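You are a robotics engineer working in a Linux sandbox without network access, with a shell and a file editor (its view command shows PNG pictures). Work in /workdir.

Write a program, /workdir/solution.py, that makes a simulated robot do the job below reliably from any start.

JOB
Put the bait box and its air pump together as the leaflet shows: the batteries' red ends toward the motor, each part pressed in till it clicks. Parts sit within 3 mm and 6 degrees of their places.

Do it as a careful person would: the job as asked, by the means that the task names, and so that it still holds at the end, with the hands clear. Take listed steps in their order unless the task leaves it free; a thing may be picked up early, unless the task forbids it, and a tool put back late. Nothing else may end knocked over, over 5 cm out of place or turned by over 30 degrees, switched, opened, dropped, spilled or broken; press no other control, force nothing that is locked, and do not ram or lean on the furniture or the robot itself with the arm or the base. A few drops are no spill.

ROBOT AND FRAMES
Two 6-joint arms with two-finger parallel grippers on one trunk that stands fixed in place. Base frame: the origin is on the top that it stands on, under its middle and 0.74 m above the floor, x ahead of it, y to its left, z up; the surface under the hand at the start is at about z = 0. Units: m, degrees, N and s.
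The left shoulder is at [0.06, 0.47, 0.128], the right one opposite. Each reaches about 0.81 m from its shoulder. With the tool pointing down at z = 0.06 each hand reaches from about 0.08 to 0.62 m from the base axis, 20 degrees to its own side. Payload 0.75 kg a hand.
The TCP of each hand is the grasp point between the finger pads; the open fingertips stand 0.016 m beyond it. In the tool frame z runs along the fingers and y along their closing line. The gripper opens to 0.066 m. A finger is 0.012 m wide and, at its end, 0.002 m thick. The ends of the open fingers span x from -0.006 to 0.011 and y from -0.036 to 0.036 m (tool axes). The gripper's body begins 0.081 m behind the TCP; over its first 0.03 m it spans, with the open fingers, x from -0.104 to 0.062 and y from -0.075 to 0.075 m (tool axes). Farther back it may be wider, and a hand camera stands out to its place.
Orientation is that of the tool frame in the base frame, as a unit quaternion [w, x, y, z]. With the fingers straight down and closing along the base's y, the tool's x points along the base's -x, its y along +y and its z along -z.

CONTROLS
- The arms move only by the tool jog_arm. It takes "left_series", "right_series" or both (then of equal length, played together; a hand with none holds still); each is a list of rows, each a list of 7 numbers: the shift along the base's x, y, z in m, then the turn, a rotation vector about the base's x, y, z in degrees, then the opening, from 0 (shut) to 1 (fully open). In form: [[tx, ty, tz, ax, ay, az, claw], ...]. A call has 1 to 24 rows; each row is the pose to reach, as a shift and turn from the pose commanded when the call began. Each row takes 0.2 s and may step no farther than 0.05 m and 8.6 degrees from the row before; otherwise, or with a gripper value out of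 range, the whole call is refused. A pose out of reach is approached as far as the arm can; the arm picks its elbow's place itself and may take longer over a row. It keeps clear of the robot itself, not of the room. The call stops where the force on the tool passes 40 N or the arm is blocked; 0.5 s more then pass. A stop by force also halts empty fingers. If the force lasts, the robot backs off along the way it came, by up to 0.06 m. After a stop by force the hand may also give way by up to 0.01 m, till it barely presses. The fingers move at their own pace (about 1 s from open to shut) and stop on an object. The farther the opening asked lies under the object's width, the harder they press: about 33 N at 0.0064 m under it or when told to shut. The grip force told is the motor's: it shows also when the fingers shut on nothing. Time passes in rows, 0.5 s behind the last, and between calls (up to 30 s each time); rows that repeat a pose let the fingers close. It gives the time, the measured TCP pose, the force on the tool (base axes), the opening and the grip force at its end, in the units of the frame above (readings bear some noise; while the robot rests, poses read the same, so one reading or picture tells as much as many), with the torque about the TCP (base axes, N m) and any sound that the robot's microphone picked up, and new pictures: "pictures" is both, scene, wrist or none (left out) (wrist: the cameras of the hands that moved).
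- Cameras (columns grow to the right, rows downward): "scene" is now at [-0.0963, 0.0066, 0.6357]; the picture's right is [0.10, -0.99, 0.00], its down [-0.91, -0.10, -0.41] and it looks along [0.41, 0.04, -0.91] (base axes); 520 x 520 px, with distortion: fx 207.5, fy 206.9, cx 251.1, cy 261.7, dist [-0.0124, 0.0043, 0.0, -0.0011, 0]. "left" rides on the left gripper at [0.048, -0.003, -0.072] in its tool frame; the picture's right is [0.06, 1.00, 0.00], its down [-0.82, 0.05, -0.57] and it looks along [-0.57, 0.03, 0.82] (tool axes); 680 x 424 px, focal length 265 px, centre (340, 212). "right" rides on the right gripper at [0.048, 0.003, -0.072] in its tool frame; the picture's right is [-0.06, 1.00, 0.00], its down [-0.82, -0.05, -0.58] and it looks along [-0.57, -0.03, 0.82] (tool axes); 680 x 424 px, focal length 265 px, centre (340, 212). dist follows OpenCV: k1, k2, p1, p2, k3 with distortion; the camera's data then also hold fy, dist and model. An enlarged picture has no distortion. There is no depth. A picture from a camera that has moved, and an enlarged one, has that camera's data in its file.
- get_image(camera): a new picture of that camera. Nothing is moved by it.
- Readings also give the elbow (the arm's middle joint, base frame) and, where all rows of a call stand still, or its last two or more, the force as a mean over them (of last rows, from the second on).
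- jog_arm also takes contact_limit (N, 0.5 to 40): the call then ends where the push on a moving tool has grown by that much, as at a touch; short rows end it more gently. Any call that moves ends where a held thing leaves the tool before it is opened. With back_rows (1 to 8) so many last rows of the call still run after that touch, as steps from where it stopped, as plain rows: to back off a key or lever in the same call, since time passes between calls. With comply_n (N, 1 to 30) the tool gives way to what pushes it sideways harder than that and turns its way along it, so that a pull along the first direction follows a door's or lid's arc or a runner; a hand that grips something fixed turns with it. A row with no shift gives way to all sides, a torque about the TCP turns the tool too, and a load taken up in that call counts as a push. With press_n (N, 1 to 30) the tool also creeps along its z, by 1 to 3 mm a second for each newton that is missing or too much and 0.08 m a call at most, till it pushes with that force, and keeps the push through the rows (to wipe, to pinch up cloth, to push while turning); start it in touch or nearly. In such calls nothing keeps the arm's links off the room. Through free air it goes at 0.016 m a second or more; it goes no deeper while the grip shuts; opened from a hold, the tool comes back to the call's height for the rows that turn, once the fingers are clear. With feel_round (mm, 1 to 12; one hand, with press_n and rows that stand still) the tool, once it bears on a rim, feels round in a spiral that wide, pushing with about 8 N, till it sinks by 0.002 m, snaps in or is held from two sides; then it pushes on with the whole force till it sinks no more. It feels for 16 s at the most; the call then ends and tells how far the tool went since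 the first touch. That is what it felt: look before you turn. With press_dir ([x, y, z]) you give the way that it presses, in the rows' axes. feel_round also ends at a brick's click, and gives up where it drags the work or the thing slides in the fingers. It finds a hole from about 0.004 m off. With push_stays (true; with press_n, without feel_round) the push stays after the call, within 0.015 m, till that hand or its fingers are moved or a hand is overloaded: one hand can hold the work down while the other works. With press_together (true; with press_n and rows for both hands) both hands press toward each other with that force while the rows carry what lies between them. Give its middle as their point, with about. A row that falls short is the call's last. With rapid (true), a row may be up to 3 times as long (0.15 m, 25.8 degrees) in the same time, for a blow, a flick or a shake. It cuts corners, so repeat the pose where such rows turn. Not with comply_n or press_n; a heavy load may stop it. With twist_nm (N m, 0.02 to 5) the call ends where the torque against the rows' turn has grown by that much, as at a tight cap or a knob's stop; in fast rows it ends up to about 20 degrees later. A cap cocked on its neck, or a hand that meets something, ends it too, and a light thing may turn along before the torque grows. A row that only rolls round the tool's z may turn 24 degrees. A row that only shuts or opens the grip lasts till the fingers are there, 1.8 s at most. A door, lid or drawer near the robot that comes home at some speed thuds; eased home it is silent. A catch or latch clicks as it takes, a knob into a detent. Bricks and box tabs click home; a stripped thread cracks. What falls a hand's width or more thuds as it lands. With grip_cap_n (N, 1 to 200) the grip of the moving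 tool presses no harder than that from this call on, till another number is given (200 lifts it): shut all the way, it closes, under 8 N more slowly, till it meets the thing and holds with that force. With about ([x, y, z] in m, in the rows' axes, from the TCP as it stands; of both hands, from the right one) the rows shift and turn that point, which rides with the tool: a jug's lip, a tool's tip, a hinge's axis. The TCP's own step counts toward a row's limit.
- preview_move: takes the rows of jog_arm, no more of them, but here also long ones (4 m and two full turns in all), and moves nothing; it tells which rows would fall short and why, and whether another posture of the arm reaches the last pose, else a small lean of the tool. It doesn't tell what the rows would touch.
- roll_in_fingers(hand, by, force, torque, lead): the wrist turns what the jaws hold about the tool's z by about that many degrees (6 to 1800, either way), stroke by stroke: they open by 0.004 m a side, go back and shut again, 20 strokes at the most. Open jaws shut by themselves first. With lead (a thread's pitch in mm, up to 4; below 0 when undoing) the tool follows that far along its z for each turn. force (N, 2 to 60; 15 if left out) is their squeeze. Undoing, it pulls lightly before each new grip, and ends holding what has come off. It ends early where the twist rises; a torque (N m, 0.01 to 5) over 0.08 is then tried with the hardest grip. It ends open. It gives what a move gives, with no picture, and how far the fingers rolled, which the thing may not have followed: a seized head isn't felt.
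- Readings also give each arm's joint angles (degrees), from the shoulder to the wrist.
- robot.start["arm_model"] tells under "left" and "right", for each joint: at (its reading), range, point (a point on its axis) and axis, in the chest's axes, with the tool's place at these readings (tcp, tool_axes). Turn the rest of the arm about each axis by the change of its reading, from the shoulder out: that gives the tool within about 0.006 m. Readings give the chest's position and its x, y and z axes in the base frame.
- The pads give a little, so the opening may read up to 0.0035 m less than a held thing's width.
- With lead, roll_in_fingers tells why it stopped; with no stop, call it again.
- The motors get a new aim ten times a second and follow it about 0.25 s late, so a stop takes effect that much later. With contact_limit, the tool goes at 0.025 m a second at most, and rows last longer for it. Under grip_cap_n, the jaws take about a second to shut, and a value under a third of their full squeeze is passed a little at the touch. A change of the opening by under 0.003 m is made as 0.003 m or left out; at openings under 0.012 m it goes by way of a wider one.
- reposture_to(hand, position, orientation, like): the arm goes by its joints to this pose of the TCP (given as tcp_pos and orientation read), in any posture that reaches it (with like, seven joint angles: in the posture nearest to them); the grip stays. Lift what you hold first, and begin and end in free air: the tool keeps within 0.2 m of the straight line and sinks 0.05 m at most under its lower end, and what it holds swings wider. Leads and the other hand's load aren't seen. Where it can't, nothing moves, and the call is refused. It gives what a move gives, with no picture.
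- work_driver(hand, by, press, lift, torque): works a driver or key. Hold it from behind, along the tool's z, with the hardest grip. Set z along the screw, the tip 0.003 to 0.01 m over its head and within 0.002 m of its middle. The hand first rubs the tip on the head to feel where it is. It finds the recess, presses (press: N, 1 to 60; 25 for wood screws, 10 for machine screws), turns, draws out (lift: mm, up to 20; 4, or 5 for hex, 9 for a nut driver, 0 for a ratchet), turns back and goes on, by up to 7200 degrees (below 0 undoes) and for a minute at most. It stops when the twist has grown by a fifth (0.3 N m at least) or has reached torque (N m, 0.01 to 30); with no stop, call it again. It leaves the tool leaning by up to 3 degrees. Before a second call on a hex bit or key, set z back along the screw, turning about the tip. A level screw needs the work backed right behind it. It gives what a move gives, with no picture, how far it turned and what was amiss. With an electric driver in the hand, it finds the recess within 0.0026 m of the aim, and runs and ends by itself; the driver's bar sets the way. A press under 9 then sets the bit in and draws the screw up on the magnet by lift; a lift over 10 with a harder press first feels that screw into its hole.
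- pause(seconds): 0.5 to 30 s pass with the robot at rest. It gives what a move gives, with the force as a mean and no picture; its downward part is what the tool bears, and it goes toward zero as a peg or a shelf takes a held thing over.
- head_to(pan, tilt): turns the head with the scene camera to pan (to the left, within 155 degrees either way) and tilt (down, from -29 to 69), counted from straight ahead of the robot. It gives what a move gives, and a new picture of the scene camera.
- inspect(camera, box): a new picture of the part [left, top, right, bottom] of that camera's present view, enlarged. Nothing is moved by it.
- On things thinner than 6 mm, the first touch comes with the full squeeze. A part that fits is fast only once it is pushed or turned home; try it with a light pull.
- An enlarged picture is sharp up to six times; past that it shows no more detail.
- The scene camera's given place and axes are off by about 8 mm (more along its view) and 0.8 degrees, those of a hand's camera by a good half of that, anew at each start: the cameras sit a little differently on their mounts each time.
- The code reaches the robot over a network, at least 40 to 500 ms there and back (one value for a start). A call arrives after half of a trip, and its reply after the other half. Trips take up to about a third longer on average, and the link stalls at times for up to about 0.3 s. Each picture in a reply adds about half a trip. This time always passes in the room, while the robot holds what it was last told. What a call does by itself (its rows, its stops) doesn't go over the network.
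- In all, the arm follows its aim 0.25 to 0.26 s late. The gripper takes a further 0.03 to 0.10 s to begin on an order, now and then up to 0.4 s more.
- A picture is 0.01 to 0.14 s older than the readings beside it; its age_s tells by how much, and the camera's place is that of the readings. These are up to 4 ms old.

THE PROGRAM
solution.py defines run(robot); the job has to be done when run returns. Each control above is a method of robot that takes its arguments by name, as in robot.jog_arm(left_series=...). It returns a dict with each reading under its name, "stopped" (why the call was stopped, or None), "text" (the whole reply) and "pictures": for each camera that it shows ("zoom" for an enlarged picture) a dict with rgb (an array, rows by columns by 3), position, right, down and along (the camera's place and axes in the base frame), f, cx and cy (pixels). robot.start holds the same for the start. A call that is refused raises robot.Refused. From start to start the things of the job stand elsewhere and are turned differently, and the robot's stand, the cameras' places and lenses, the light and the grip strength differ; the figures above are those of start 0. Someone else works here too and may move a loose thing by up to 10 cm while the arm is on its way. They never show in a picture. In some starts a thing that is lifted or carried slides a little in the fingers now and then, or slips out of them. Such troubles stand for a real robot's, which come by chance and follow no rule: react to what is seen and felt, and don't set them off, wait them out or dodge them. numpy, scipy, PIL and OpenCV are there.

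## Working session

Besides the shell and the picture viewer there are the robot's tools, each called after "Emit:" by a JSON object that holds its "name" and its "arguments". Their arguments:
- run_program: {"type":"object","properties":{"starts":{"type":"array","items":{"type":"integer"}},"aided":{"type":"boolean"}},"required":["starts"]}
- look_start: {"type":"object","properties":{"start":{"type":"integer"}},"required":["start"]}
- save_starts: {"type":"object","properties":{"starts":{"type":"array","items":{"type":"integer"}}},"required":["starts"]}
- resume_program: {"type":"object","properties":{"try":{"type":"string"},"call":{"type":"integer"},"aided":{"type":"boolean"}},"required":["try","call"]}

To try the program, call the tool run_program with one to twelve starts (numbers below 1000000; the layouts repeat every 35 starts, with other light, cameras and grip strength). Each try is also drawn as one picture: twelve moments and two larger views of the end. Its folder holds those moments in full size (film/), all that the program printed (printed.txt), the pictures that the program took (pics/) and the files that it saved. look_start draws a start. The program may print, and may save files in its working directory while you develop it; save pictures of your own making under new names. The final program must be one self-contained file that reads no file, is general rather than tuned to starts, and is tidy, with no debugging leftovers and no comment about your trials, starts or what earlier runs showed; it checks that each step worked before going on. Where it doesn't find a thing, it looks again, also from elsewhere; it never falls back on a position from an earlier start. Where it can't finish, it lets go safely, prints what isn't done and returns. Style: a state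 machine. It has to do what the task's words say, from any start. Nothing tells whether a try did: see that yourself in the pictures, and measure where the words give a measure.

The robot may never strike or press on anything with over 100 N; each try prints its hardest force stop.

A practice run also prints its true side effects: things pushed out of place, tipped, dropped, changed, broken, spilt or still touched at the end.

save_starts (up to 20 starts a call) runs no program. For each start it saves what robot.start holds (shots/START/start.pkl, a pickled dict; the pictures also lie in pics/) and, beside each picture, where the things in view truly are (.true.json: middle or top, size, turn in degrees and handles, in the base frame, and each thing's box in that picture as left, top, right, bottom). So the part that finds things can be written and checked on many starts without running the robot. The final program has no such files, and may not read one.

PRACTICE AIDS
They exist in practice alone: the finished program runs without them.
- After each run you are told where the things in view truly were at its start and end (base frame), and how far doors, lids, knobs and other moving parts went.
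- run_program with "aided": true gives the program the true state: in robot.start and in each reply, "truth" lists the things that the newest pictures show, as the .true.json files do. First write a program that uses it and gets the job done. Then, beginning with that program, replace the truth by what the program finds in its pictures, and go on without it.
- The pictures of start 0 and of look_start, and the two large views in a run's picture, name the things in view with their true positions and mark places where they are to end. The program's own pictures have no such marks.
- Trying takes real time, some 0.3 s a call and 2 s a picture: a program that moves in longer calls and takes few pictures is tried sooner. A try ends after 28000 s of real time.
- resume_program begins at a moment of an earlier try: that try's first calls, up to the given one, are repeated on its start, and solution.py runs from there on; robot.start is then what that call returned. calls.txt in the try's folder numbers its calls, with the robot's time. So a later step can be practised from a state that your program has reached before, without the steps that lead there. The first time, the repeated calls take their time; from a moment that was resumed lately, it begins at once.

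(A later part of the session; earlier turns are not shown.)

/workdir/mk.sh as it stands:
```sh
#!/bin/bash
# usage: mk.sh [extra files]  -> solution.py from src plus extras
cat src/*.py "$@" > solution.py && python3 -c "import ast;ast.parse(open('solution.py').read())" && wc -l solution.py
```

Emit:
{"name": "run_program", "arguments": {"starts": [200,201,202,203,204,205,206,207,208,209,191,192], "aided": true}}

```text
start 200: the program ran to its end; ended at 632 s after 578 calls; force stops 0; side effects: none; picture: runs/038_start200/film.png
truly, at the start (base frame, m): bait box middle [0.273, -0.06, 0.043], turned 156.0 degrees; bait box lid middle [0.208, 0.266, 0.019], turned -73.0 degrees; air pump middle [0.167, -0.255, 0.02], turned 31.0 degrees; battery middle [0.47, -0.148, 0.013], turned -96.0 degrees; battery middle [0.478, -0.278, 0.013], turned -46.0 degrees; battery cover middle [0.482, 0.289, 0.017], turned -171.0 degrees; air pipe middle [0.407, -0.373, 0.077], turned -91.0 degrees; hatch plug middle [0.397, 0.172, 0.015], turned -97.0 degrees; parts stand middle [0.373, -0.322, 0.025], turned -91.0 degrees
truly, at the end (base frame, m): bait box middle [0.272, -0.062, 0.043], turned 156.0 degrees; bait box lid middle [0.272, -0.062, 0.097], turned -24.0 degrees; air pump middle [0.287, -0.027, 0.12], turned -23.0 degrees; battery cover middle [0.267, -0.018, 0.119], turned 157.0 degrees; air pipe middle [0.33, -0.082, 0.094], turned -23.0 degrees; hatch plug middle [0.214, -0.065, 0.1], turned 57.0 degrees; parts stand middle [0.375, -0.321, 0.025], turned -90.0 degrees
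All parts are clicked in.
| lid(l9) refit+ | pump(r25) set_down | pump(l21) press | battery(r0)x2 | cover(l5) | pipe(r3) | plug(l2) finish calls 578

start 201: the program ran to its end; ended at 658 s after 629 calls; force stops 0; side effects: none; picture: runs/038_start201/film.png
truly, at the start (base frame, m): bait box middle [0.267, 0.097, 0.043], turned -144.0 degrees; bait box lid middle [0.265, 0.363, 0.019], turned 88.0 degrees; air pump middle [0.322, -0.299, 0.02], turned 82.0 degrees; battery middle [0.156, -0.258, 0.013], turned 73.0 degrees; battery middle [0.506, 0.006, 0.013], turned 48.0 degrees; battery cover middle [0.526, 0.434, 0.017], turned -100.0 degrees; air pipe middle [0.515, -0.235, 0.077], turned -96.0 degrees; hatch plug middle [0.455, 0.252, 0.015], turned 150.0 degrees; parts stand middle [0.485, -0.181, 0.025], turned -96.0 degrees; bait box leaflet middle [0.649, 0.04, 0.133], turned -90.0 degrees
truly, at the end (base frame, m): bait box middle [0.195, -0.053, 0.043], turned 165.0 degrees; bait box lid middle [0.195, -0.053, 0.097], turned -15.0 degrees; air pump middle [0.205, -0.016, 0.12], turned -15.0 degrees; battery cover middle [0.184, -0.01, 0.119], turned -15.0 degrees; air pipe middle [0.256, -0.064, 0.094], turned -14.0 degrees; hatch plug middle [0.138, -0.064, 0.1], turned 42.0 degrees; parts stand middle [0.487, -0.181, 0.025], turned -95.0 degrees
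All parts are clicked in.
search | box(l1) set_down | lid(l4) | pump(r28) refit+ set_down | pump(l18) | battery(r0) catch11 catch17 | battery(r8) | cover(l3) catch22 | pipe(r7) | plug(l35) finish calls 629

start 202: the program ran to its end; ended at 702 s after 531 calls; force stops 0; side effects: none; picture: runs/038_start202/film.png
truly, at the start (base frame, m): bait box middle [0.197, 0.04, 0.043], turned 166.0 degrees; bait box lid middle [0.338, 0.384, 0.019], turned 144.0 degrees; air pump middle [0.121, -0.143, 0.02], turned -24.0 degrees; battery middle [0.462, -0.122, 0.013], turned -63.0 degrees; battery middle [0.229, -0.282, 0.013], turned 179.0 degrees; battery cover middle [0.366, 0.181, 0.017], turned 86.0 degrees; air pipe middle [0.394, -0.247, 0.077], turned -85.0 degrees; hatch plug middle [0.373, -0.068, 0.015], turned -44.0 degrees; parts stand middle [0.354, -0.201, 0.025], turned -85.0 degrees
truly, at the end (base frame, m): bait box middle [0.2, 0.038, 0.043], turned 165.0 degrees; bait box lid middle [0.2, 0.038, 0.097], turned 165.0 degrees; air pump middle [0.19, 0.001, 0.12], turned 165.0 degrees; battery cover middle [0.211, -0.005, 0.119], turned -15.0 degrees; air pipe middle [0.14, 0.049, 0.094], turned 165.0 degrees; hatch plug middle [0.257, 0.05, 0.1], turned -29.0 degrees; parts stand middle [0.354, -0.201, 0.025], turned -85.0 degrees
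All parts are clicked in.
| lid(l1) | pump(r24) set_down | pump(r18) | battery(r1) | battery(r0) catch20 | cover(l4) | pipe(r4) | plug(r54) finish calls 531

start 203: the program ran to its end; ended at 1042 s after 673 calls; force stops 0; side effects: none; picture: runs/038_start203/film.png
truly, at the start (base frame, m): bait box middle [0.241, 0.004, 0.043], turned -168.0 degrees; bait box lid middle [0.21, 0.271, 0.019], turned 109.0 degrees; air pump middle [0.351, -0.384, 0.02], turned 170.0 degrees; battery middle [0.56, -0.313, 0.013], turned 125.0 degrees; battery middle [0.227, -0.257, 0.013], turned -30.0 degrees; battery cover middle [0.387, 0.287, 0.017], turned 58.0 degrees; air pipe middle [0.395, -0.292, 0.077], turned -87.0 degrees; hatch plug middle [0.601, 0.245, 0.015], turned 165.0 degrees; parts stand middle [0.358, -0.244, 0.025], turned -87.0 degrees
truly, at the end (base frame, m): bait box middle [0.239, 0.006, 0.043], turned -167.0 degrees; bait box lid middle [0.239, 0.006, 0.097], turned -168.0 degrees; air pump middle [0.248, -0.032, 0.12], turned -167.0 degrees; battery cover middle [0.269, -0.027, 0.119], turned -167.0 degrees; air pipe middle [0.181, -0.012, 0.094], turned -167.0 degrees; hatch plug middle [0.285, 0.042, 0.1], turned 113.0 degrees; parts stand middle [0.358, -0.244, 0.025], turned -87.0 degrees
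All parts are clicked in.
| lid(l1) | pump(r24) set_down | pump(r18) press | battery(r0) | battery(r1) refit-x2 !the battery has moved! recover search refit-x2 | battery(r5) set_down | battery(r2) refit-x2 !the right arm stopped in row 1 (right hand): the held thing left the t! recover search refit-x2 | battery(r19) set_down refit- | battery(r2) | cover(l2) !the left arm would fall short! recover set_down | cover(l6) | pipe(r1) | plug(l15) finish calls 673

start 204: the program ran to its end; ended at 482 s after 484 calls; force stops 0; side effects: none; picture: runs/038_start204/film.png
truly, at the start (base frame, m): bait box middle [0.214, 0.056, 0.043], turned 170.0 degrees; bait box lid middle [0.254, 0.322, 0.019], turned -122.0 degrees; air pump middle [0.217, -0.209, 0.02], turned -103.0 degrees; battery middle [0.382, 0.01, 0.013], turned 109.0 degrees; battery middle [0.476, -0.101, 0.013], turned -70.0 degrees; battery cover middle [0.477, 0.325, 0.017], turned -21.0 degrees; air pipe middle [0.378, -0.245, 0.077], turned -115.0 degrees; hatch plug middle [0.472, 0.042, 0.015], turned -20.0 degrees; parts stand middle [0.367, -0.184, 0.025], turned -115.0 degrees
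truly, at the end (base frame, m): bait box middle [0.213, 0.056, 0.043], turned 170.0 degrees; bait box lid middle [0.213, 0.056, 0.097], turned 170.0 degrees; air pump middle [0.206, 0.018, 0.12], turned 170.0 degrees; battery cover middle [0.228, 0.014, 0.119], turned 170.0 degrees; air pipe middle [0.152, 0.061, 0.094], turned 170.0 degrees; hatch plug middle [0.268, 0.072, 0.1], turned -29.0 degrees; parts stand middle [0.367, -0.185, 0.025], turned -115.0 degrees
All parts are clicked in.
| lid(l1) | pump(r18) | battery(r2) | battery(r5) set_down | battery(r1) | cover(l1) | pipe(r4) | plug(l14) finish calls 484

start 205: the program ran to its end; ended at 678 s after 610 calls; force stops 0; side effects: none; picture: runs/038_start205/film.png
truly, at the start (base frame, m): bait box middle [0.45, 0.048, 0.043], turned -90.0 degrees; bait box lid middle [0.279, 0.296, 0.019], turned -175.0 degrees; air pump middle [0.237, -0.03, 0.02], turned -21.0 degrees; battery middle [0.411, -0.1, 0.013], turned 178.0 degrees; battery middle [0.246, 0.113, 0.013], turned 62.0 degrees; battery cover middle [0.473, 0.384, 0.017], turned -55.0 degrees; air pipe middle [0.386, -0.289, 0.077], turned -93.0 degrees; hatch plug middle [0.485, -0.135, 0.015], turned 75.0 degrees; parts stand middle [0.354, -0.238, 0.025], turned -93.0 degrees; bait box leaflet middle [0.651, 0.049, 0.133], turned -90.0 degrees
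truly, at the end (base frame, m): bait box middle [0.157, -0.152, 0.043], turned -45.0 degrees; bait box lid middle [0.157, -0.152, 0.097], turned -45.0 degrees; air pump middle [0.184, -0.125, 0.12], turned -45.0 degrees; battery cover middle [0.168, -0.11, 0.119], turned 135.0 degrees; air pipe middle [0.204, -0.192, 0.094], turned -45.0 degrees; hatch plug middle [0.102, -0.134, 0.1], turned -89.0 degrees; parts stand middle [0.354, -0.238, 0.025], turned -93.0 degrees
All parts are clicked in.
| box(r9) refit-x2 search | box(l20) set_down | lid(l5) set_down | lid(r3) | pump(r24) set_down | pump(r18) set_down | pump(r1) press | battery(r0) | battery(r4) | cover(l9) | pipe(r1) | plug(r31) finish calls 610

start 206: the program ran to its end; ended at 649 s after 498 calls; force stops 0; side effects: none; picture: runs/038_start206/film.png
truly, at the start (base frame, m): bait box middle [0.39, -0.027, 0.043], turned -163.0 degrees; bait box lid middle [0.218, 0.288, 0.019], turned -61.0 degrees; air pump middle [0.407, -0.204, 0.02], turned 3.0 degrees; battery middle [0.451, -0.336, 0.013], turned -48.0 degrees; battery middle [0.227, -0.225, 0.013], turned 107.0 degrees; battery cover middle [0.433, 0.264, 0.017], turned -149.0 degrees; air pipe middle [0.325, -0.413, 0.077], turned -107.0 degrees; hatch plug middle [0.218, -0.136, 0.015], turned -157.0 degrees; parts stand middle [0.306, -0.355, 0.025], turned -107.0 degrees
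truly, at the end (base frame, m): bait box middle [0.195, 0.014, 0.043], turned 179.0 degrees; bait box lid middle [0.195, 0.014, 0.097], turned 179.0 degrees; air pump middle [0.194, -0.024, 0.12], turned 179.0 degrees; battery cover middle [0.216, -0.024, 0.119], turned -1.0 degrees; air pipe middle [0.133, 0.011, 0.094], turned 179.0 degrees; hatch plug middle [0.248, 0.039, 0.1], turned -98.0 degrees; parts stand middle [0.307, -0.355, 0.025], turned -107.0 degrees
All parts are clicked in.
| box(r18) set_down | lid(l1) | pump(r17) | battery(r0)x2 | cover(l2) | pipe(r4) | plug(r44) finish calls 498

start 207: the program ran to its end; ended at 1022 s after 695 calls; force stops 0; side effects: none; picture: runs/038_start207/film.png
truly, at the start (base frame, m): bait box middle [0.294, 0.055, 0.043], turned 92.0 degrees; bait box lid middle [0.041, 0.202, 0.019], turned -152.0 degrees; air pump middle [0.168, -0.049, 0.02], turned 84.0 degrees; battery middle [0.074, -0.061, 0.013], turned 73.0 degrees; battery middle [0.342, -0.108, 0.013], turned 159.0 degrees; battery cover middle [0.214, 0.414, 0.017], turned -79.0 degrees; air pipe middle [0.313, -0.306, 0.077], turned -76.0 degrees; hatch plug middle [0.259, -0.132, 0.015], turned 75.0 degrees; parts stand middle [0.267, -0.266, 0.025], turned -76.0 degrees; bait box leaflet middle [0.553, 0.05, 0.133], turned -90.0 degrees
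truly, at the end (base frame, m): bait box middle [0.295, 0.054, 0.043], turned 92.0 degrees; bait box lid middle [0.295, 0.054, 0.097], turned -88.0 degrees; air pump middle [0.333, 0.056, 0.12], turned -88.0 degrees; battery cover middle [0.332, 0.078, 0.119], turned 92.0 degrees; air pipe middle [0.301, -0.006, 0.094], turned -88.0 degrees; hatch plug middle [0.267, 0.105, 0.1], turned -13.0 degrees; parts stand middle [0.267, -0.268, 0.025], turned -75.0 degrees
All parts are clicked in.
| lid(l0) | pump(r27) set_down | pump(r18) set_down | pump(l5) press | battery(l1) !the left arm fell short! recover | battery(r4) set_down | battery(l1) | battery(r4) !the right arm stopped in row 5 (right hand): the held thing left the t! recover search | battery(r5) set_down | battery(l1) | cover(l9) | pipe(r6) | plug(r27) finish calls 695

start 208: the program ran to its end; ended at 674 s after 515 calls; force stops 0; side effects: none; picture: runs/038_start208/film.png
truly, at the start (base frame, m): bait box middle [0.292, -0.02, 0.043], turned 170.0 degrees; bait box lid middle [0.15, 0.235, 0.019], turned -99.0 degrees; air pump middle [0.11, -0.228, 0.02], turned -144.0 degrees; battery middle [0.34, -0.346, 0.013], turned -36.0 degrees; battery middle [0.426, -0.233, 0.013], turned -43.0 degrees; battery cover middle [0.304, 0.432, 0.017], turned 108.0 degrees; air pipe middle [0.32, -0.276, 0.077], turned -87.0 degrees; hatch plug middle [0.337, 0.307, 0.015], turned -129.0 degrees; parts stand middle [0.282, -0.228, 0.025], turned -87.0 degrees
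truly, at the end (base frame, m): bait box middle [0.293, -0.023, 0.043], turned 170.0 degrees; bait box lid middle [0.293, -0.023, 0.097], turned 170.0 degrees; air pump middle [0.286, -0.06, 0.12], turned 170.0 degrees; battery cover middle [0.307, -0.064, 0.119], turned -10.0 degrees; air pipe middle [0.232, -0.017, 0.094], turned 169.0 degrees; hatch plug middle [0.348, -0.007, 0.1], turned 39.0 degrees; parts stand middle [0.282, -0.229, 0.025], turned -87.0 degrees
All parts are clicked in.
| lid(l2) | pump(r18) | battery(r2)x2 | cover(l0) set_down | cover(r5) | pipe(r4) | plug(l3) refit-x2 search | plug(l13) finish calls 515

start 209: the program ran to its end; ended at 520 s after 479 calls; force stops 0; side effects: none; picture: runs/038_start209/film.png
truly, at the start (base frame, m): bait box middle [0.201, 0.016, 0.043], turned 123.0 degrees; bait box lid middle [0.244, 0.298, 0.019], turned -7.0 degrees; air pump middle [0.496, -0.195, 0.02], turned 98.0 degrees; battery middle [0.166, -0.272, 0.013], turned -38.0 degrees; battery middle [0.192, -0.187, 0.013], turned -17.0 degrees; battery cover middle [0.499, 0.33, 0.017], turned -19.0 degrees; air pipe middle [0.382, -0.262, 0.077], turned -92.0 degrees; hatch plug middle [0.483, 0.115, 0.015], turned 55.0 degrees; parts stand middle [0.348, -0.211, 0.025], turned -91.0 degrees
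truly, at the end (base frame, m): bait box middle [0.2, 0.014, 0.043], turned 123.0 degrees; bait box lid middle [0.2, 0.014, 0.097], turned -57.0 degrees; air pump middle [0.232, 0.034, 0.12], turned -57.0 degrees; battery cover middle [0.22, 0.053, 0.119], turned -57.0 degrees; air pipe middle [0.237, -0.035, 0.094], turned -57.0 degrees; hatch plug middle [0.15, 0.044, 0.1], turned 90.0 degrees; parts stand middle [0.348, -0.211, 0.025], turned -91.0 degrees
All parts are clicked in.
| lid(l1) | pump(r24) set_down | pump(l18) | battery(r2)x2 | cover(l1) | pipe(r2) | plug(l35) finish calls 479

start 191: the program ran to its end; ended at 681 s after 679 calls; force stops 0; side effects: none; picture: runs/038_start191/film.png
truly, at the start (base frame, m): bait box middle [0.396, -0.079, 0.043], turned 74.0 degrees; bait box lid middle [0.263, 0.214, 0.019], turned 3.0 degrees; air pump middle [0.064, -0.159, 0.02], turned -9.0 degrees; battery middle [0.57, -0.304, 0.013], turned 175.0 degrees; battery middle [0.262, -0.215, 0.013], turned -82.0 degrees; battery cover middle [0.53, 0.297, 0.017], turned 73.0 degrees; air pipe middle [0.377, -0.379, 0.077], turned -108.0 degrees; hatch plug middle [0.187, -0.02, 0.015], turned 141.0 degrees; parts stand middle [0.359, -0.32, 0.025], turned -108.0 degrees
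truly, at the end (base frame, m): bait box middle [0.389, -0.087, 0.043], turned 74.0 degrees; bait box lid middle [0.389, -0.087, 0.097], turned -106.0 degrees; air pump middle [0.426, -0.098, 0.12], turned -106.0 degrees; battery cover middle [0.432, -0.077, 0.119], turned 74.0 degrees; air pipe middle [0.377, -0.147, 0.094], turned -107.0 degrees; hatch plug middle [0.379, -0.03, 0.1], turned 95.0 degrees; parts stand middle [0.359, -0.321, 0.025], turned -107.0 degrees
All parts are clicked in.
| lid(l0) set_down | lid(r3) | pump(r24) set_down | pump(r18) set_down | pump(r0) press | battery(r2) | battery(r7) | cover(l1) set_down | cover(r4) | pipe(r2) catch66 catch56 | plug(r3) finish calls 679

start 192: the program ran to its end; ended at 689 s after 635 calls; force stops 0; side effects: none; picture: runs/038_start192/film.png
truly, at the start (base frame, m): bait box middle [0.178, -0.01, 0.043], turned 94.0 degrees; bait box lid middle [0.201, 0.293, 0.019], turned 76.0 degrees; air pump middle [0.415, -0.12, 0.02], turned 126.0 degrees; battery middle [0.065, -0.207, 0.013], turned 161.0 degrees; battery middle [0.322, -0.371, 0.013], turned 47.0 degrees; battery cover middle [0.379, 0.093, 0.017], turned 21.0 degrees; air pipe middle [0.307, -0.287, 0.077], turned -104.0 degrees; hatch plug middle [0.356, 0.267, 0.015], turned 167.0 degrees; parts stand middle [0.285, -0.23, 0.025], turned -104.0 degrees
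truly, at the end (base frame, m): bait box middle [0.177, -0.011, 0.043], turned 94.0 degrees; bait box lid middle [0.177, -0.011, 0.097], turned -86.0 degrees; air pump middle [0.215, -0.009, 0.12], turned -86.0 degrees; battery cover middle [0.213, 0.013, 0.119], turned -86.0 degrees; air pipe middle [0.185, -0.071, 0.094], turned -87.0 degrees; hatch plug middle [0.148, 0.039, 0.1], turned 50.0 degrees; parts stand middle [0.285, -0.23, 0.025], turned -104.0 degrees
All parts are clicked in.
| lid(l0) | pump(r24) set_down | pump(r20) set_down | pump(r1) press | battery(r1)x2 set_down | battery(r3) catch18 | cover(l4) | pipe(r1) press | plug(l20) finish calls 635
```

```bash
cd /workdir; diff -r src src_bak_037 && echo "src = src_bak_037"; ls runs | sed 's/.*start//' | sort -n | uniq | tail -5 | tr '\n' ' '; echo; ls runs | tail -3
for d in runs/037_* runs/038_*; do echo "$(basename $d) snaps $(grep -c "'heard': 'snap'" $d/log.txt) thuds $(grep -c "thud" $d/log.txt) $(grep TRUTH $d/log.txt | grep -o 'air pump [^;]*; battery \[[^;]*; battery \[[^;]*' | tail -1)"; done
```

```text
src = src_bak_037
205 206 207 208 209 
038_start207
038_start208
038_start209
037_start175 snaps 7 thuds 0 air pump [191  44 120] y1 t0; battery [196  44 115] y1 t1; battery [141  43 115] y1 t40
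037_start176 snaps 7 thuds 0 air pump [273  92 120] y-11 t0; battery [278  91 115] y-12 t68; battery [224 101 116] y-11 t34
037_start185 snaps 7 thuds 0 air pump [211  -6 120] y-86 t0; battery [211 -11 115] y-86 t4; battery [207  44 115] y-86 t9
037_start186 snaps 7 thuds 1 air pump [215 140 120] y-19 t0; battery [220 139 115] y-19 t7; battery [168 157 115] y-18 t107
037_start189 snaps 7 thuds 0 air pump [206 130 120] y-19 t0; battery [159 147 115] y-19 t31; battery [211 128 116] y-20 t4
037_start190 snaps 7 thuds 1 air pump [332   0 120] y-88 t0; battery [332  -5 115] y-88 t61; battery [331  50 115] y-89 t11
037_start195 snaps 7 thuds 0 air pump [246  46 120] y2 t0; battery [251  46 115] y2 t69; battery [196  44 116] y2 t2
037_start197 snaps 7 thuds 0 air pump [175 123 120] y-45 t0; battery [140 159 116] y-46 t2; battery [178 119 115] y-46 t1
038_start191 snaps 7 thuds 0 air pump [426 -98 120] y-106 t0; battery [440 -50 116] y-106 t3; battery [ 424 -103  115] y-106 t1
038_start192 snaps 7 thuds 0 air pump [215  -9 120] y-86 t0; battery [215 -14 115] y-86 t5; battery [212  41 115] y-86 t23
038_start200 snaps 7 thuds 0 air pump [287 -27 120] y-23 t0; battery [292 -29 115] y-23 t4; battery [241  -7 115] y-24 t4
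038_start201 snaps 7 thuds 0 air pump [205 -16 120] y-15 t0; battery [158  -3 115] y-15 t9; battery [211 -18 115] y-15 t7
038_start202 snaps 7 thuds 0 air pump [190   1 120] y165 t0; battery [238 -12 115] y165 t2; battery [185   3 116] y165 t0
038_start203 snaps 7 thuds 0 air pump [248 -32 120] y-167 t0; battery [296 -21 115] y-167 t33; battery [242 -33 116] y-167 t0
038_start204 snaps 7 thuds 0 air pump [206  18 120] y170 t0; battery [255  10 115] y171 t34; battery [201  19 115] y171 t1
038_start205 snaps 7 thuds 0 air pump [ 184 -125  120] y-45 t0; battery [149 -90 115] y-45 t4; battery [ 188 -129  115] y-45 t11
038_start206 snaps 7 thuds 0 air pump [194 -24 120] y179 t0; battery [189 -24 115] y179 t1; battery [244 -25 116] y179 t1
038_start207 snaps 7 thuds 0 air pump [333  56 120] y-88 t0; battery [331 105 115] y-88 t11; battery [333  50 115] y-88 t11
038_start208 snaps 7 thuds 0 air pump [286 -60 120] y170 t0; battery [334 -69 115] y170 t2; battery [280 -60 116] y170 t2
038_start209 snaps 7 thuds 0 air pump [232  34 120] y-57 t0; battery [205  76 115] y-57 t1; battery [235  30 115] y-57 t1
```

```bash
cd /workdir; ./mk.sh && python3 ex/lint.py; awk 'length>120' solution.py | wc -l; grep -n -i -E "truth|open\(|pickle|imwrite|start [0-9]|trial|DEV\b" solution.py; sed -n 1,119p src/h_find.py
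```

```text
2189 solution.py
unused arg outline hollow
unused arg hit eye
unused def survey
unused def choose
unused def set_down
unused def insert
unused def check
unused def press
unused def recover
unused constants []
0
527:        trials = np.vstack([best, best[random.integers(len(best), size=700)] + width * random.normal(size=(700, 6))])
528:        total = -0.004 * (trials ** 2).sum(1) * sum(len(slopes) for slopes, _, _ in tables)
533:            offsets = np.rint(trials @ (slopes @ root).T).astype(int)
536:        best = trials[np.argsort(-total)[:12]]
1224:    _, transfer, lid = min(tried, key=lambda trial: trial[0])
1362:                trials = [(0, middle, rest) for rest in self.rests]
1364:                    trials = [(*self.slide(rest, pixel, maps, patch), rest) for _, pixel, rest in trials]
1365:                    trials = sorted(trials, key=lambda trial: -trial[0])[:count]
1366:                result += [(score, self.placed(rest, pixel)) for score, pixel, rest in trials]
1385:    """The frame that scores best, found by scattering ever finer trials round the best ones so far."""


# ---------------------------------------------------------------- finding things by colour and shape

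# The room is full of pale and dark patches, so things of these colours have to show more clearly than vivid ones.
LEVELS, LEAST_OUTLINE = {PALE: (0.6, 1.2, 1.8), DARK: (1.2,)}, {PALE: 0.23, DARK: 0.18}
ROUGHLY = spread((6 * MM, 6 * MM, 8 * MM), (1 * DEG, 1 * DEG, 8 * DEG))


def bulk(body):
    return max(body.solids, key=lambda solid: solid.half.prod())


class Search:
    """Looks for a group of bodies in a view by sliding drawings of it over the patches of its main colour.

    The bodies are given in the frame of the first; the rests are the poses it may have, but for its place on the table.
    """

    def __init__(self, view, bodies, rests, others):
        self.view, self.bodies, self.rests, self.others = view, bodies, rests, others
        self.main = bulk(bodies[0])
        self.height = carry(rests[0], self.main.frame[:3, 3])[2]
        self.stride = int(np.clip(np.median(self.main.half) * view.focal / max(view.eye[2], 0.15) / 14, 2, 6))
        self.pixels = view.grid(self.stride)
        self.logs = view.logs[self.pixels[..., 1], self.pixels[..., 0]]
        self.free = self.unexplained()

    def unexplained(self):
        """Where in the picture no known thing could hide the bodies or be taken for them."""
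        view, key = self.view, self.main.colour
        rays = view.rays(self.pixels)
        depth, colour = cast([*self.others, *view.robot], view.eye, rays)
        above = view.eye[2] + np.minimum(depth, 9) * rays[..., 2] > self.height + self.main.half.min()
        taken = np.isin(colour, [key, ROBOT] if key in VIVID else [PALE, DARK, ROBOT]) | (above & (colour != NOTHING))
        taken = cv2.dilate(np.uint8(taken), None, iterations=1 if key in VIVID else 12 // self.stride)
        return view.over_table(self.pixels, self.height * (key in VIVID)) & (taken == 0)

    def maps(self, level):
        """For each telling colour of the bodies: 1 where it shows, -1 where it doesn't, 0 where that is unknown."""
        levels = {solid.colour: 0 for body in self.bodies for solid in body.solids if solid.colour in VIVID}
        levels[self.main.colour] = level
        return {colour: np.float32(np.sign(tint(self.logs, colour) - least) * self.free)
                for colour, least in levels.items()}

    def patches(self, shown):
        """The middles and the masks of the largest patches."""
        closed = cv2.morphologyEx(np.uint8(shown > 0), cv2.MORPH_CLOSE, None)
        _, labels, stats, middles = cv2.connectedComponentsWithStats(closed)
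        depths = self.view.project(self.view.at_height(middles * self.stride, self.height))[1]
        areas = stats[:, 4] * (self.stride * depths / self.view.focal) ** 2
        return [(middles[k] * self.stride, np.uint8(labels == k)) for k in 1 + np.argsort(-areas[1:])[:4]
                if areas[k] > 0.8 * np.sort(self.main.half)[1:].prod() and stats[k, 4] > 20]

    def slide(self, frame, pixel, maps, patch):
        """Draw the bodies at a pixel and slide the drawing over a patch; gives the best score and its pixel.

        The colours have to agree within the drawing and to end at its rim, and it should cover all of a vivid patch.
        """
        bodies = [body.at(self.placed(frame, pixel) @ body.frame) for body in self.bodies]
        outline = self.view.project(np.vstack([body.corners() for body in bodies]))[0] / self.stride
        first, last = np.floor(outline.min(0)).astype(int) - 4, np.ceil(outline.max(0)).astype(int) + 5
        if (last - first).max() > 250:
            return -1, pixel
        drawn = cast(bodies, self.view.eye, self.view.rays(self.view.grid(self.stride, first, last)))[1]
        ring = cv2.dilate(np.uint8(drawn == self.main.colour), None, iterations=3) & (drawn == NOTHING)
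        corner, size = np.reshape(cv2.boundingRect(patch), (2, 2)) + np.outer((-1, 2), last - first)

        def overlap(image, drawing):
            part = cv2.warpAffine(np.float32(image), np.c_[np.eye(2), -corner], tuple(map(int, size)))
            return cv2.matchTemplate(part, np.float32(drawing), cv2.TM_CCORR)

        def mean(total, drawing):
            return total / np.maximum(overlap(self.free, drawing), drawing.sum() / 2 + 1)

        within = sum(overlap(shown, drawn == colour) for colour, shown in maps.items())
        scores = (mean(within, np.isin(drawn, list(maps))) - mean(overlap(maps[self.main.colour], ring), ring)) / 2
        if self.main.colour in VIVID:
            scores -= (1 - overlap(patch, drawn != NOTHING) / patch.sum()) / 3
        _, score, _, place = cv2.minMaxLoc(scores)
        return score, pixel + (corner + place - first) * self.stride

    def placed(self, frame, pixel):
        centre = carry(frame, self.main.frame[:3, 3])
        return shifted(frame, self.view.at_height(pixel, centre[2]) - centre)

    def sightings(self):
        """The likeliest poses with their scores, best first."""
        result, few = [], 2 + len(self.rests) // 400
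        for maps in map(self.maps, LEVELS.get(self.main.colour, (0,))):
            for middle, patch in self.patches(maps[self.main.colour]):
                trials = [(0, middle, rest) for rest in self.rests]
                for count in (6 * few, 3 * few, 2 * few):
                    trials = [(*self.slide(rest, pixel, maps, patch), rest) for _, pixel, rest in trials]
                    trials = sorted(trials, key=lambda trial: -trial[0])[:count]
                result += [(score, self.placed(rest, pixel)) for score, pixel, rest in trials]
        return sorted(result, key=lambda sighting: -sighting[0])[:16]

    def best(self, share=0.7):
        """The resting pose whose outline fits best, or None if too small a share of it fits."""
        best, merit, ranked = None, 0, self.sightings()
        least = LEAST_OUTLINE.get(self.main.colour, 0.08)
        for score, frame in ranked:
            if score > max(0.65 * share, ranked[0][0] - 0.15):
                first, *riders = [body.at(frame @ body.frame) for body in self.bodies]
                result = fit([first], frame, np.linalg.inv(ROUGHLY), [self.view], self.others + riders)
                if result.share > share and result.length > least and result.share + score > merit:
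                    pixel = self.view.project(carry(result.frame, self.main.frame[:3, 3]))[0]
                    best = self.placed(pose(axes=turn(difference(result.frame, frame)[5] * Z)) @ frame, pixel)
                    merit = result.share + score
        return best


def likeliest(score, frames, shift, rotation):
    """The frame that scores best, found by scattering ever finer trials round the best ones so far."""
    random = np.random.default_rng(0)
    for width in (1, 0.7, 0.5, 0.35, 0.25, 0.1):
        frames = np.repeat(frames[np.argsort(-score(frames))[:40]], 50, axis=0)
        frames[1:, :3, 3] += width * shift * random.normal(size=(1999, 3))
```

```bash
cd /workdir; sed -i 's/\btrials\b/guesses/g; s/\btrial\b/guess/g' src/d_vision.py src/h_find.py; sed -i 's/lambda trial: trial\[0\]/lambda site: site[0]/' src/g_plan.py; ./mk.sh && python3 ex/lint.py | tail -1; awk 'length>120' solution.py | wc -l; diff -r src src_bak_037 | grep -c '^<'; grep -n "guess" solution.py; cp -r src src_bak_039; cp solution.py sol_039_clean.py; md5sum solution.py
```

```text
2189 solution.py
unused constants []
0
10
527:        guesses = np.vstack([best, best[random.integers(len(best), size=700)] + width * random.normal(size=(700, 6))])
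528:        total = -0.004 * (guesses ** 2).sum(1) * sum(len(slopes) for slopes, _, _ in tables)
533:            offsets = np.rint(guesses @ (slopes @ root).T).astype(int)
536:        best = guesses[np.argsort(-total)[:12]]
1362:                guesses = [(0, middle, rest) for rest in self.rests]
1364:                    guesses = [(*self.slide(rest, pixel, maps, patch), rest) for _, pixel, rest in guesses]
1365:                    guesses = sorted(guesses, key=lambda guess: -guess[0])[:count]
1366:                result += [(score, self.placed(rest, pixel)) for score, pixel, rest in guesses]
1385:    """The frame that scores best, found by scattering ever finer guesses round the best ones so far."""
9ff0c45f04c448a89d07daad7e5d5df4  solution.py
```

Emit:
{"name": "run_program", "arguments": {"starts": [210,211,212,213,214,215,216,217,218,219,220,221]}}

```text
start 210: the program ran to its end; ended at 808 s after 673 calls; force stops 0; side effects: none; picture: runs/039_start210/film.png
truly, at the start (base frame, m): bait box middle [0.191, 0.009, 0.043], turned -178.0 degrees; bait box lid middle [0.264, 0.24, 0.019], turned -22.0 degrees; air pump middle [0.132, -0.223, 0.02], turned 55.0 degrees; battery middle [0.365, 0.028, 0.013], turned 72.0 degrees; battery middle [0.313, -0.291, 0.013], turned 130.0 degrees; battery cover middle [0.503, 0.295, 0.017], turned -48.0 degrees; air pipe middle [0.464, -0.286, 0.077], turned -91.0 degrees; hatch plug middle [0.448, -0.051, 0.015], turned 121.0 degrees; parts stand middle [0.43, -0.235, 0.025], turned -91.0 degrees
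truly, at the end (base frame, m): bait box middle [0.188, 0.005, 0.043], turned -178.0 degrees; bait box lid middle [0.188, 0.005, 0.097], turned 2.0 degrees; air pump middle [0.187, 0.043, 0.12], turned 2.0 degrees; battery cover middle [0.165, 0.042, 0.119], turned 2.0 degrees; air pipe middle [0.25, 0.011, 0.094], turned 3.0 degrees; hatch plug middle [0.137, -0.023, 0.1], turned -177.0 degrees; parts stand middle [0.432, -0.235, 0.025], turned -89.0 degrees
All parts are clicked in.

start 211: the program ran to its end; ended at 766 s after 607 calls; force stops 0; side effects: none; picture: runs/039_start211/film.png
truly, at the start (base frame, m): bait box middle [0.268, 0.05, 0.043], turned 169.0 degrees; bait box lid middle [0.135, 0.281, 0.019], turned 13.0 degrees; air pump middle [0.106, -0.173, 0.02], turned 136.0 degrees; battery middle [0.266, -0.082, 0.013], turned -34.0 degrees; battery middle [0.336, -0.116, 0.013], turned -77.0 degrees; battery cover middle [0.354, 0.352, 0.017], turned 32.0 degrees; air pipe middle [0.316, -0.303, 0.077], turned -75.0 degrees; hatch plug middle [0.093, -0.019, 0.015], turned 103.0 degrees; parts stand middle [0.269, -0.263, 0.025], turned -75.0 degrees
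truly, at the end (base frame, m): bait box middle [0.265, 0.048, 0.043], turned 169.0 degrees; bait box lid middle [0.265, 0.048, 0.097], turned -11.0 degrees; air pump middle [0.272, 0.085, 0.12], turned -11.0 degrees; battery cover middle [0.251, 0.089, 0.119], turned -11.0 degrees; air pipe middle [0.327, 0.041, 0.094], turned -10.0 degrees; hatch plug middle [0.209, 0.032, 0.1], turned -29.0 degrees; parts stand middle [0.27, -0.264, 0.025], turned -74.0 degrees
All parts are clicked in.

start 212: the program ran to its end; ended at 731 s after 631 calls; force stops 0; side effects: none; picture: runs/039_start212/film.png
truly, at the start (base frame, m): bait box middle [0.255, 0.043, 0.043], turned -123.0 degrees; bait box lid middle [0.277, 0.313, 0.019], turned 39.0 degrees; air pump middle [0.189, -0.204, 0.02], turned -88.0 degrees; battery middle [0.462, -0.261, 0.013], turned -22.0 degrees; battery middle [0.42, -0.035, 0.013], turned 109.0 degrees; battery cover middle [0.479, 0.332, 0.017], turned 2.0 degrees; air pipe middle [0.361, -0.23, 0.077], turned -92.0 degrees; hatch plug middle [0.467, 0.22, 0.015], turned -70.0 degrees; parts stand middle [0.328, -0.178, 0.025], turned -92.0 degrees; bait box leaflet middle [0.645, 0.032, 0.133], turned -88.0 degrees
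truly, at the end (base frame, m): bait box middle [0.252, 0.04, 0.043], turned -123.0 degrees; bait box lid middle [0.252, 0.04, 0.097], turned -123.0 degrees; air pump middle [0.284, 0.019, 0.12], turned -123.0 degrees; battery cover middle [0.296, 0.037, 0.119], turned 57.0 degrees; air pipe middle [0.223, -0.014, 0.094], turned -123.0 degrees; hatch plug middle [0.259, 0.098, 0.1], turned -164.0 degrees; parts stand middle [0.329, -0.179, 0.025], turned -91.0 degrees
All parts are clicked in.

start 213: the program ran to its end; ended at 760 s after 568 calls; force stops 0; side effects: none; picture: runs/039_start213/film.png
truly, at the start (base frame, m): bait box middle [0.171, 0.145, 0.043], turned 15.0 degrees; bait box lid middle [0.316, 0.411, 0.019], turned 131.0 degrees; air pump middle [0.144, -0.232, 0.02], turned -109.0 degrees; battery middle [0.156, -0.02, 0.013], turned 73.0 degrees; battery middle [0.374, -0.072, 0.013], turned 9.0 degrees; battery cover middle [0.364, 0.202, 0.017], turned -25.0 degrees; air pipe middle [0.364, -0.225, 0.077], turned -71.0 degrees; hatch plug middle [0.282, -0.007, 0.015], turned 77.0 degrees; parts stand middle [0.314, -0.189, 0.025], turned -71.0 degrees; bait box leaflet middle [0.554, 0.0, 0.133], turned -91.0 degrees
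truly, at the end (base frame, m): bait box middle [0.146, 0.093, 0.043], turned 16.0 degrees; bait box lid middle [0.146, 0.093, 0.097], turned -164.0 degrees; air pump middle [0.156, 0.056, 0.12], turned -164.0 degrees; battery cover middle [0.178, 0.062, 0.119], turned -164.0 degrees; air pipe middle [0.089, 0.072, 0.094], turned -164.0 degrees; hatch plug middle [0.189, 0.132, 0.1], turned -57.0 degrees; parts stand middle [0.316, -0.189, 0.025], turned -70.0 degrees
All parts are clicked in.

start 214: the program ran to its end; ended at 556 s after 518 calls; force stops 0; side effects: none; picture: runs/039_start214/film.png
truly, at the start (base frame, m): bait box middle [0.32, 0.063, 0.043], turned 24.0 degrees; bait box lid middle [0.245, 0.298, 0.019], turned -97.0 degrees; air pump middle [0.218, -0.19, 0.02], turned -35.0 degrees; battery middle [0.226, -0.341, 0.013], turned 131.0 degrees; battery middle [0.372, -0.099, 0.013], turned -106.0 degrees; battery cover middle [0.464, 0.266, 0.017], turned -169.0 degrees; air pipe middle [0.435, -0.303, 0.077], turned -93.0 degrees; hatch plug middle [0.598, 0.268, 0.015], turned -170.0 degrees; parts stand middle [0.403, -0.251, 0.025], turned -93.0 degrees; bait box leaflet middle [0.579, -0.015, 0.133], turned -90.0 degrees
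truly, at the end (base frame, m): bait box middle [0.198, 0.014, 0.043], turned 75.0 degrees; bait box lid middle [0.198, 0.014, 0.097], turned -105.0 degrees; air pump middle [0.235, 0.004, 0.12], turned -105.0 degrees; battery cover middle [0.241, 0.026, 0.119], turned 75.0 degrees; air pipe middle [0.187, -0.046, 0.094], turned -105.0 degrees; hatch plug middle [0.187, 0.071, 0.1], turned -150.0 degrees; parts stand middle [0.402, -0.251, 0.025], turned -92.0 degrees
All parts are clicked in.

start 215: the program ran to its end; ended at 695 s after 645 calls; force stops 0; side effects: none; picture: runs/039_start215/film.png
truly, at the start (base frame, m): bait box middle [0.305, -0.04, 0.043], turned -4.0 degrees; bait box lid middle [0.137, 0.2, 0.019], turned -107.0 degrees; air pump middle [0.083, -0.161, 0.02], turned 29.0 degrees; battery middle [0.23, -0.219, 0.013], turned 111.0 degrees; battery middle [0.467, -0.093, 0.013], turned -175.0 degrees; battery cover middle [0.574, 0.293, 0.017], turned 36.0 degrees; air pipe middle [0.406, -0.307, 0.077], turned -107.0 degrees; hatch plug middle [0.34, 0.163, 0.015], turned -15.0 degrees; parts stand middle [0.386, -0.249, 0.025], turned -107.0 degrees; bait box leaflet middle [0.633, -0.066, 0.133], turned -94.0 degrees
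truly, at the end (base frame, m): bait box middle [0.305, -0.039, 0.043], turned -5.0 degrees; bait box lid middle [0.305, -0.039, 0.097], turned 175.0 degrees; air pump middle [0.302, -0.077, 0.12], turned 176.0 degrees; battery cover middle [0.324, -0.079, 0.119], turned -4.0 degrees; air pipe middle [0.244, -0.039, 0.094], turned 175.0 degrees; hatch plug middle [0.359, -0.018, 0.1], turned 162.0 degrees; parts stand middle [0.386, -0.25, 0.025], turned -106.0 degrees
All parts are clicked in.

start 216: the program ran to its end; ended at 632 s after 613 calls; force stops 0; side effects: none; picture: runs/039_start216/film.png
truly, at the start (base frame, m): bait box middle [0.337, 0.016, 0.043], turned 85.0 degrees; bait box lid middle [0.221, 0.273, 0.019], turned 147.0 degrees; air pump middle [0.24, -0.216, 0.02], turned -170.0 degrees; battery middle [0.152, -0.109, 0.013], turned -89.0 degrees; battery middle [0.499, 0.145, 0.013], turned -4.0 degrees; battery cover middle [0.442, 0.437, 0.017], turned 144.0 degrees; air pipe middle [0.466, -0.26, 0.077], turned -69.0 degrees; hatch plug middle [0.419, 0.248, 0.015], turned 85.0 degrees; parts stand middle [0.415, -0.227, 0.025], turned -69.0 degrees; bait box leaflet middle [0.649, 0.04, 0.133], turned -90.0 degrees
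truly, at the end (base frame, m): bait box middle [0.336, 0.023, 0.043], turned 86.0 degrees; bait box lid middle [0.336, 0.023, 0.097], turned -94.0 degrees; air pump middle [0.374, 0.02, 0.12], turned -94.0 degrees; battery cover middle [0.376, 0.042, 0.119], turned -94.0 degrees; air pipe middle [0.336, -0.039, 0.094], turned -94.0 degrees; hatch plug middle [0.314, 0.076, 0.1], turned -128.0 degrees; parts stand middle [0.416, -0.226, 0.025], turned -68.0 degrees
All parts are clicked in.

start 217: the program ran to its end; ended at 789 s after 606 calls; force stops 0; side effects: none; picture: runs/039_start217/film.png
truly, at the start (base frame, m): bait box middle [0.293, -0.008, 0.043], turned -88.0 degrees; bait box lid middle [0.278, 0.303, 0.019], turned 94.0 degrees; air pump middle [0.172, -0.208, 0.02], turned 23.0 degrees; battery middle [0.164, -0.015, 0.013], turned -55.0 degrees; battery middle [0.466, 0.051, 0.013], turned 44.0 degrees; battery cover middle [0.459, 0.198, 0.017], turned -175.0 degrees; air pipe middle [0.407, -0.238, 0.077], turned -62.0 degrees; hatch plug middle [0.492, -0.029, 0.015], turned 76.0 degrees; parts stand middle [0.353, -0.211, 0.025], turned -62.0 degrees; bait box leaflet middle [0.65, 0.039, 0.133], turned -92.0 degrees
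truly, at the end (base frame, m): bait box middle [0.293, -0.008, 0.043], turned -87.0 degrees; bait box lid middle [0.293, -0.008, 0.097], turned -87.0 degrees; air pump middle [0.331, -0.006, 0.12], turned -87.0 degrees; battery cover middle [0.33, 0.016, 0.119], turned 93.0 degrees; air pipe middle [0.301, -0.069, 0.094], turned -87.0 degrees; hatch plug middle [0.264, 0.043, 0.1], turned 115.0 degrees; parts stand middle [0.354, -0.211, 0.025], turned -61.0 degrees
All parts are clicked in.

start 218: the program ran to its end; ended at 672 s after 534 calls; force stops 0; side effects: none; picture: runs/039_start218/film.png
truly, at the start (base frame, m): bait box middle [0.217, -0.062, 0.043], turned 144.0 degrees; bait box lid middle [0.207, 0.217, 0.019], turned -23.0 degrees; air pump middle [0.211, -0.273, 0.02], turned 171.0 degrees; battery middle [0.498, -0.137, 0.013], turned -27.0 degrees; battery middle [0.439, -0.065, 0.013], turned -156.0 degrees; battery cover middle [0.521, 0.218, 0.017], turned 175.0 degrees; air pipe middle [0.444, -0.351, 0.077], turned -96.0 degrees; hatch plug middle [0.461, 0.09, 0.015], turned -83.0 degrees; parts stand middle [0.414, -0.297, 0.025], turned -96.0 degrees
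truly, at the end (base frame, m): bait box middle [0.216, -0.062, 0.043], turned 144.0 degrees; bait box lid middle [0.216, -0.062, 0.097], turned -36.0 degrees; air pump middle [0.238, -0.032, 0.12], turned -36.0 degrees; battery cover middle [0.22, -0.019, 0.119], turned 144.0 degrees; air pipe middle [0.268, -0.094, 0.094], turned -36.0 degrees; hatch plug middle [0.158, -0.052, 0.1], turned -119.0 degrees; parts stand middle [0.416, -0.298, 0.025], turned -95.0 degrees
All parts are clicked in.

start 219: the program ran to its end; ended at 517 s after 508 calls; force stops 0; side effects: none; picture: runs/039_start219/film.png
truly, at the start (base frame, m): bait box middle [0.214, 0.046, 0.043], turned 163.0 degrees; bait box lid middle [0.569, 0.378, 0.019], turned 8.0 degrees; air pump middle [0.219, -0.122, 0.02], turned -162.0 degrees; battery middle [0.285, -0.405, 0.013], turned 4.0 degrees; battery middle [0.455, -0.084, 0.013], turned -51.0 degrees; battery cover middle [0.43, 0.052, 0.017], turned 77.0 degrees; air pipe middle [0.415, -0.288, 0.077], turned -108.0 degrees; hatch plug middle [0.324, 0.187, 0.015], turned 175.0 degrees; parts stand middle [0.396, -0.229, 0.025], turned -108.0 degrees; bait box leaflet middle [0.649, 0.04, 0.133], turned -90.0 degrees
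truly, at the end (base frame, m): bait box middle [0.215, 0.048, 0.043], turned 163.0 degrees; bait box lid middle [0.215, 0.048, 0.097], turned 163.0 degrees; air pump middle [0.204, 0.012, 0.12], turned 163.0 degrees; battery cover middle [0.225, 0.005, 0.119], turned 163.0 degrees; air pipe middle [0.155, 0.061, 0.094], turned 163.0 degrees; hatch plug middle [0.272, 0.058, 0.1], turned -111.0 degrees; parts stand middle [0.398, -0.229, 0.025], turned -107.0 degrees
All parts are clicked in.

start 220: the program ran to its end; ended at 685 s after 542 calls; force stops 0; side effects: none; picture: runs/039_start220/film.png
truly, at the start (base frame, m): bait box middle [0.175, -0.002, 0.043], turned -86.0 degrees; bait box lid middle [0.396, 0.105, 0.019], turned 78.0 degrees; air pump middle [0.123, -0.225, 0.02], turned 54.0 degrees; battery middle [0.374, -0.325, 0.013], turned -98.0 degrees; battery middle [0.404, -0.242, 0.013], turned 159.0 degrees; battery cover middle [0.513, 0.267, 0.017], turned 175.0 degrees; air pipe middle [0.468, -0.168, 0.077], turned -80.0 degrees; hatch plug middle [0.4, 0.404, 0.015], turned 164.0 degrees; parts stand middle [0.424, -0.125, 0.025], turned -80.0 degrees
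truly, at the end (base frame, m): bait box middle [0.173, -0.011, 0.043], turned -88.0 degrees; bait box lid middle [0.173, -0.011, 0.097], turned -88.0 degrees; air pump middle [0.211, -0.01, 0.12], turned -87.0 degrees; battery cover middle [0.21, 0.012, 0.119], turned 93.0 degrees; air pipe middle [0.181, -0.072, 0.094], turned -87.0 degrees; hatch plug middle [0.145, 0.04, 0.1], turned 136.0 degrees; parts stand middle [0.425, -0.126, 0.025], turned -79.0 degrees
All parts are clicked in.

start 221: the program ran to its end; ended at 566 s after 552 calls; force stops 0; side effects: none; picture: runs/039_start221/film.png
truly, at the start (base frame, m): bait box middle [0.203, 0.109, 0.043], turned -18.0 degrees; bait box lid middle [0.477, 0.459, 0.019], turned 153.0 degrees; air pump middle [0.174, -0.336, 0.02], turned 141.0 degrees; battery middle [0.134, -0.063, 0.013], turned -78.0 degrees; battery middle [0.315, -0.082, 0.013], turned -157.0 degrees; battery cover middle [0.421, 0.174, 0.017], turned 41.0 degrees; air pipe middle [0.393, -0.296, 0.077], turned -112.0 degrees; hatch plug middle [0.357, 0.286, 0.015], turned -122.0 degrees; parts stand middle [0.379, -0.236, 0.025], turned -112.0 degrees
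truly, at the end (base frame, m): bait box middle [0.204, 0.107, 0.043], turned -18.0 degrees; bait box lid middle [0.204, 0.107, 0.097], turned -18.0 degrees; air pump middle [0.215, 0.144, 0.12], turned -18.0 degrees; battery cover middle [0.194, 0.15, 0.119], turned 162.0 degrees; air pipe middle [0.263, 0.093, 0.094], turned -18.0 degrees; hatch plug middle [0.146, 0.099, 0.1], turned -80.0 degrees; parts stand middle [0.38, -0.237, 0.025], turned -112.0 degrees
All parts are clicked in.
```

```bash
cd /workdir; md5sum solution.py sol_039_clean.py; ls runs/039_start210 runs/039_start210/film; ls runs/039_start210/pics | wc -l; ls runs/039_start210/pics | head -5; head -c 900 runs/039_start210/calls.txt; echo; grep -c -i -E "snap|thud|left the" runs/039_start2*/calls.txt
```

```text
9ff0c45f04c448a89d07daad7e5d5df4  solution.py
9ff0c45f04c448a89d07daad7e5d5df4  sol_039_clean.py
runs/039_start210:
calls.txt
film
film.png
pics
printed.txt
solution.py

runs/039_start210/film:
00_0s.png
01_37s.png
02_65s.png
03_100s.png
04_145s.png
05_208s.png
06_257s.png
07_357s.png
08_494s.png
09_644s.png
10_714s.png
11_808s.png
334
000_left.json
000_left.png
000_right.json
000_right.png
000_scene.json
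1 1.5 s jog_arm
2 3.1 s jog_arm
3 4.4 s head_to
4 5.7 s inspect
5 6.0 s inspect
6 6.3 s inspect
7 7.5 s inspect
8 10.8 s inspect
9 17.4 s inspect
10 21.0 s preview_move
11 23.3 s jog_arm
12 23.6 s get_image
13 24.5 s preview_move
14 26.8 s jog_arm
15 27.0 s get_image
16 27.8 s preview_move
17 31.3 s jog_arm
18 31.6 s get_image
19 34.6 s jog_arm
20 34.9 s preview_move
21 37.2 s jog_arm
22 37.4 s get_image
23 38.3 s preview_move
24 40.6 s jog_arm
25 40.8 s get_image
26 41.6 s preview_move
27 45.2 s jog_arm
28 45.4 s get_image
29 54.3 s jog_arm
30 54.5 s preview_move
31 59.1 s jog_arm
32 59.3 s get_image
33 59.7 s inspect
34 61.5 s jog_arm
35 62.7 s jog_arm
36 62.9 s get_image
37 63.3 s inspect
38 65.0 s jog_arm
39 66.2 s jog_arm
40 67.1 s jog_arm
41 68.4 s jog_arm
42 70.2 s jog_arm
43 70.4 s get_image
44 70.7 s inspect
45 71.4 s preview_move
46 74.6 s jog_arm
47 74.8 s get_image
48 75.1 s 
runs/039_start210/calls.txt:0
runs/039_start211/calls.txt:0
runs/039_start212/calls.txt:0
runs/039_start213/calls.txt:0
runs/039_start214/calls.txt:0
runs/039_start215/calls.txt:0
runs/039_start216/calls.txt:0
runs/039_start217/calls.txt:0
runs/039_start218/calls.txt:0
runs/039_start219/calls.txt:0
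runs/039_start220/calls.txt:0
runs/039_start221/calls.txt:0
```

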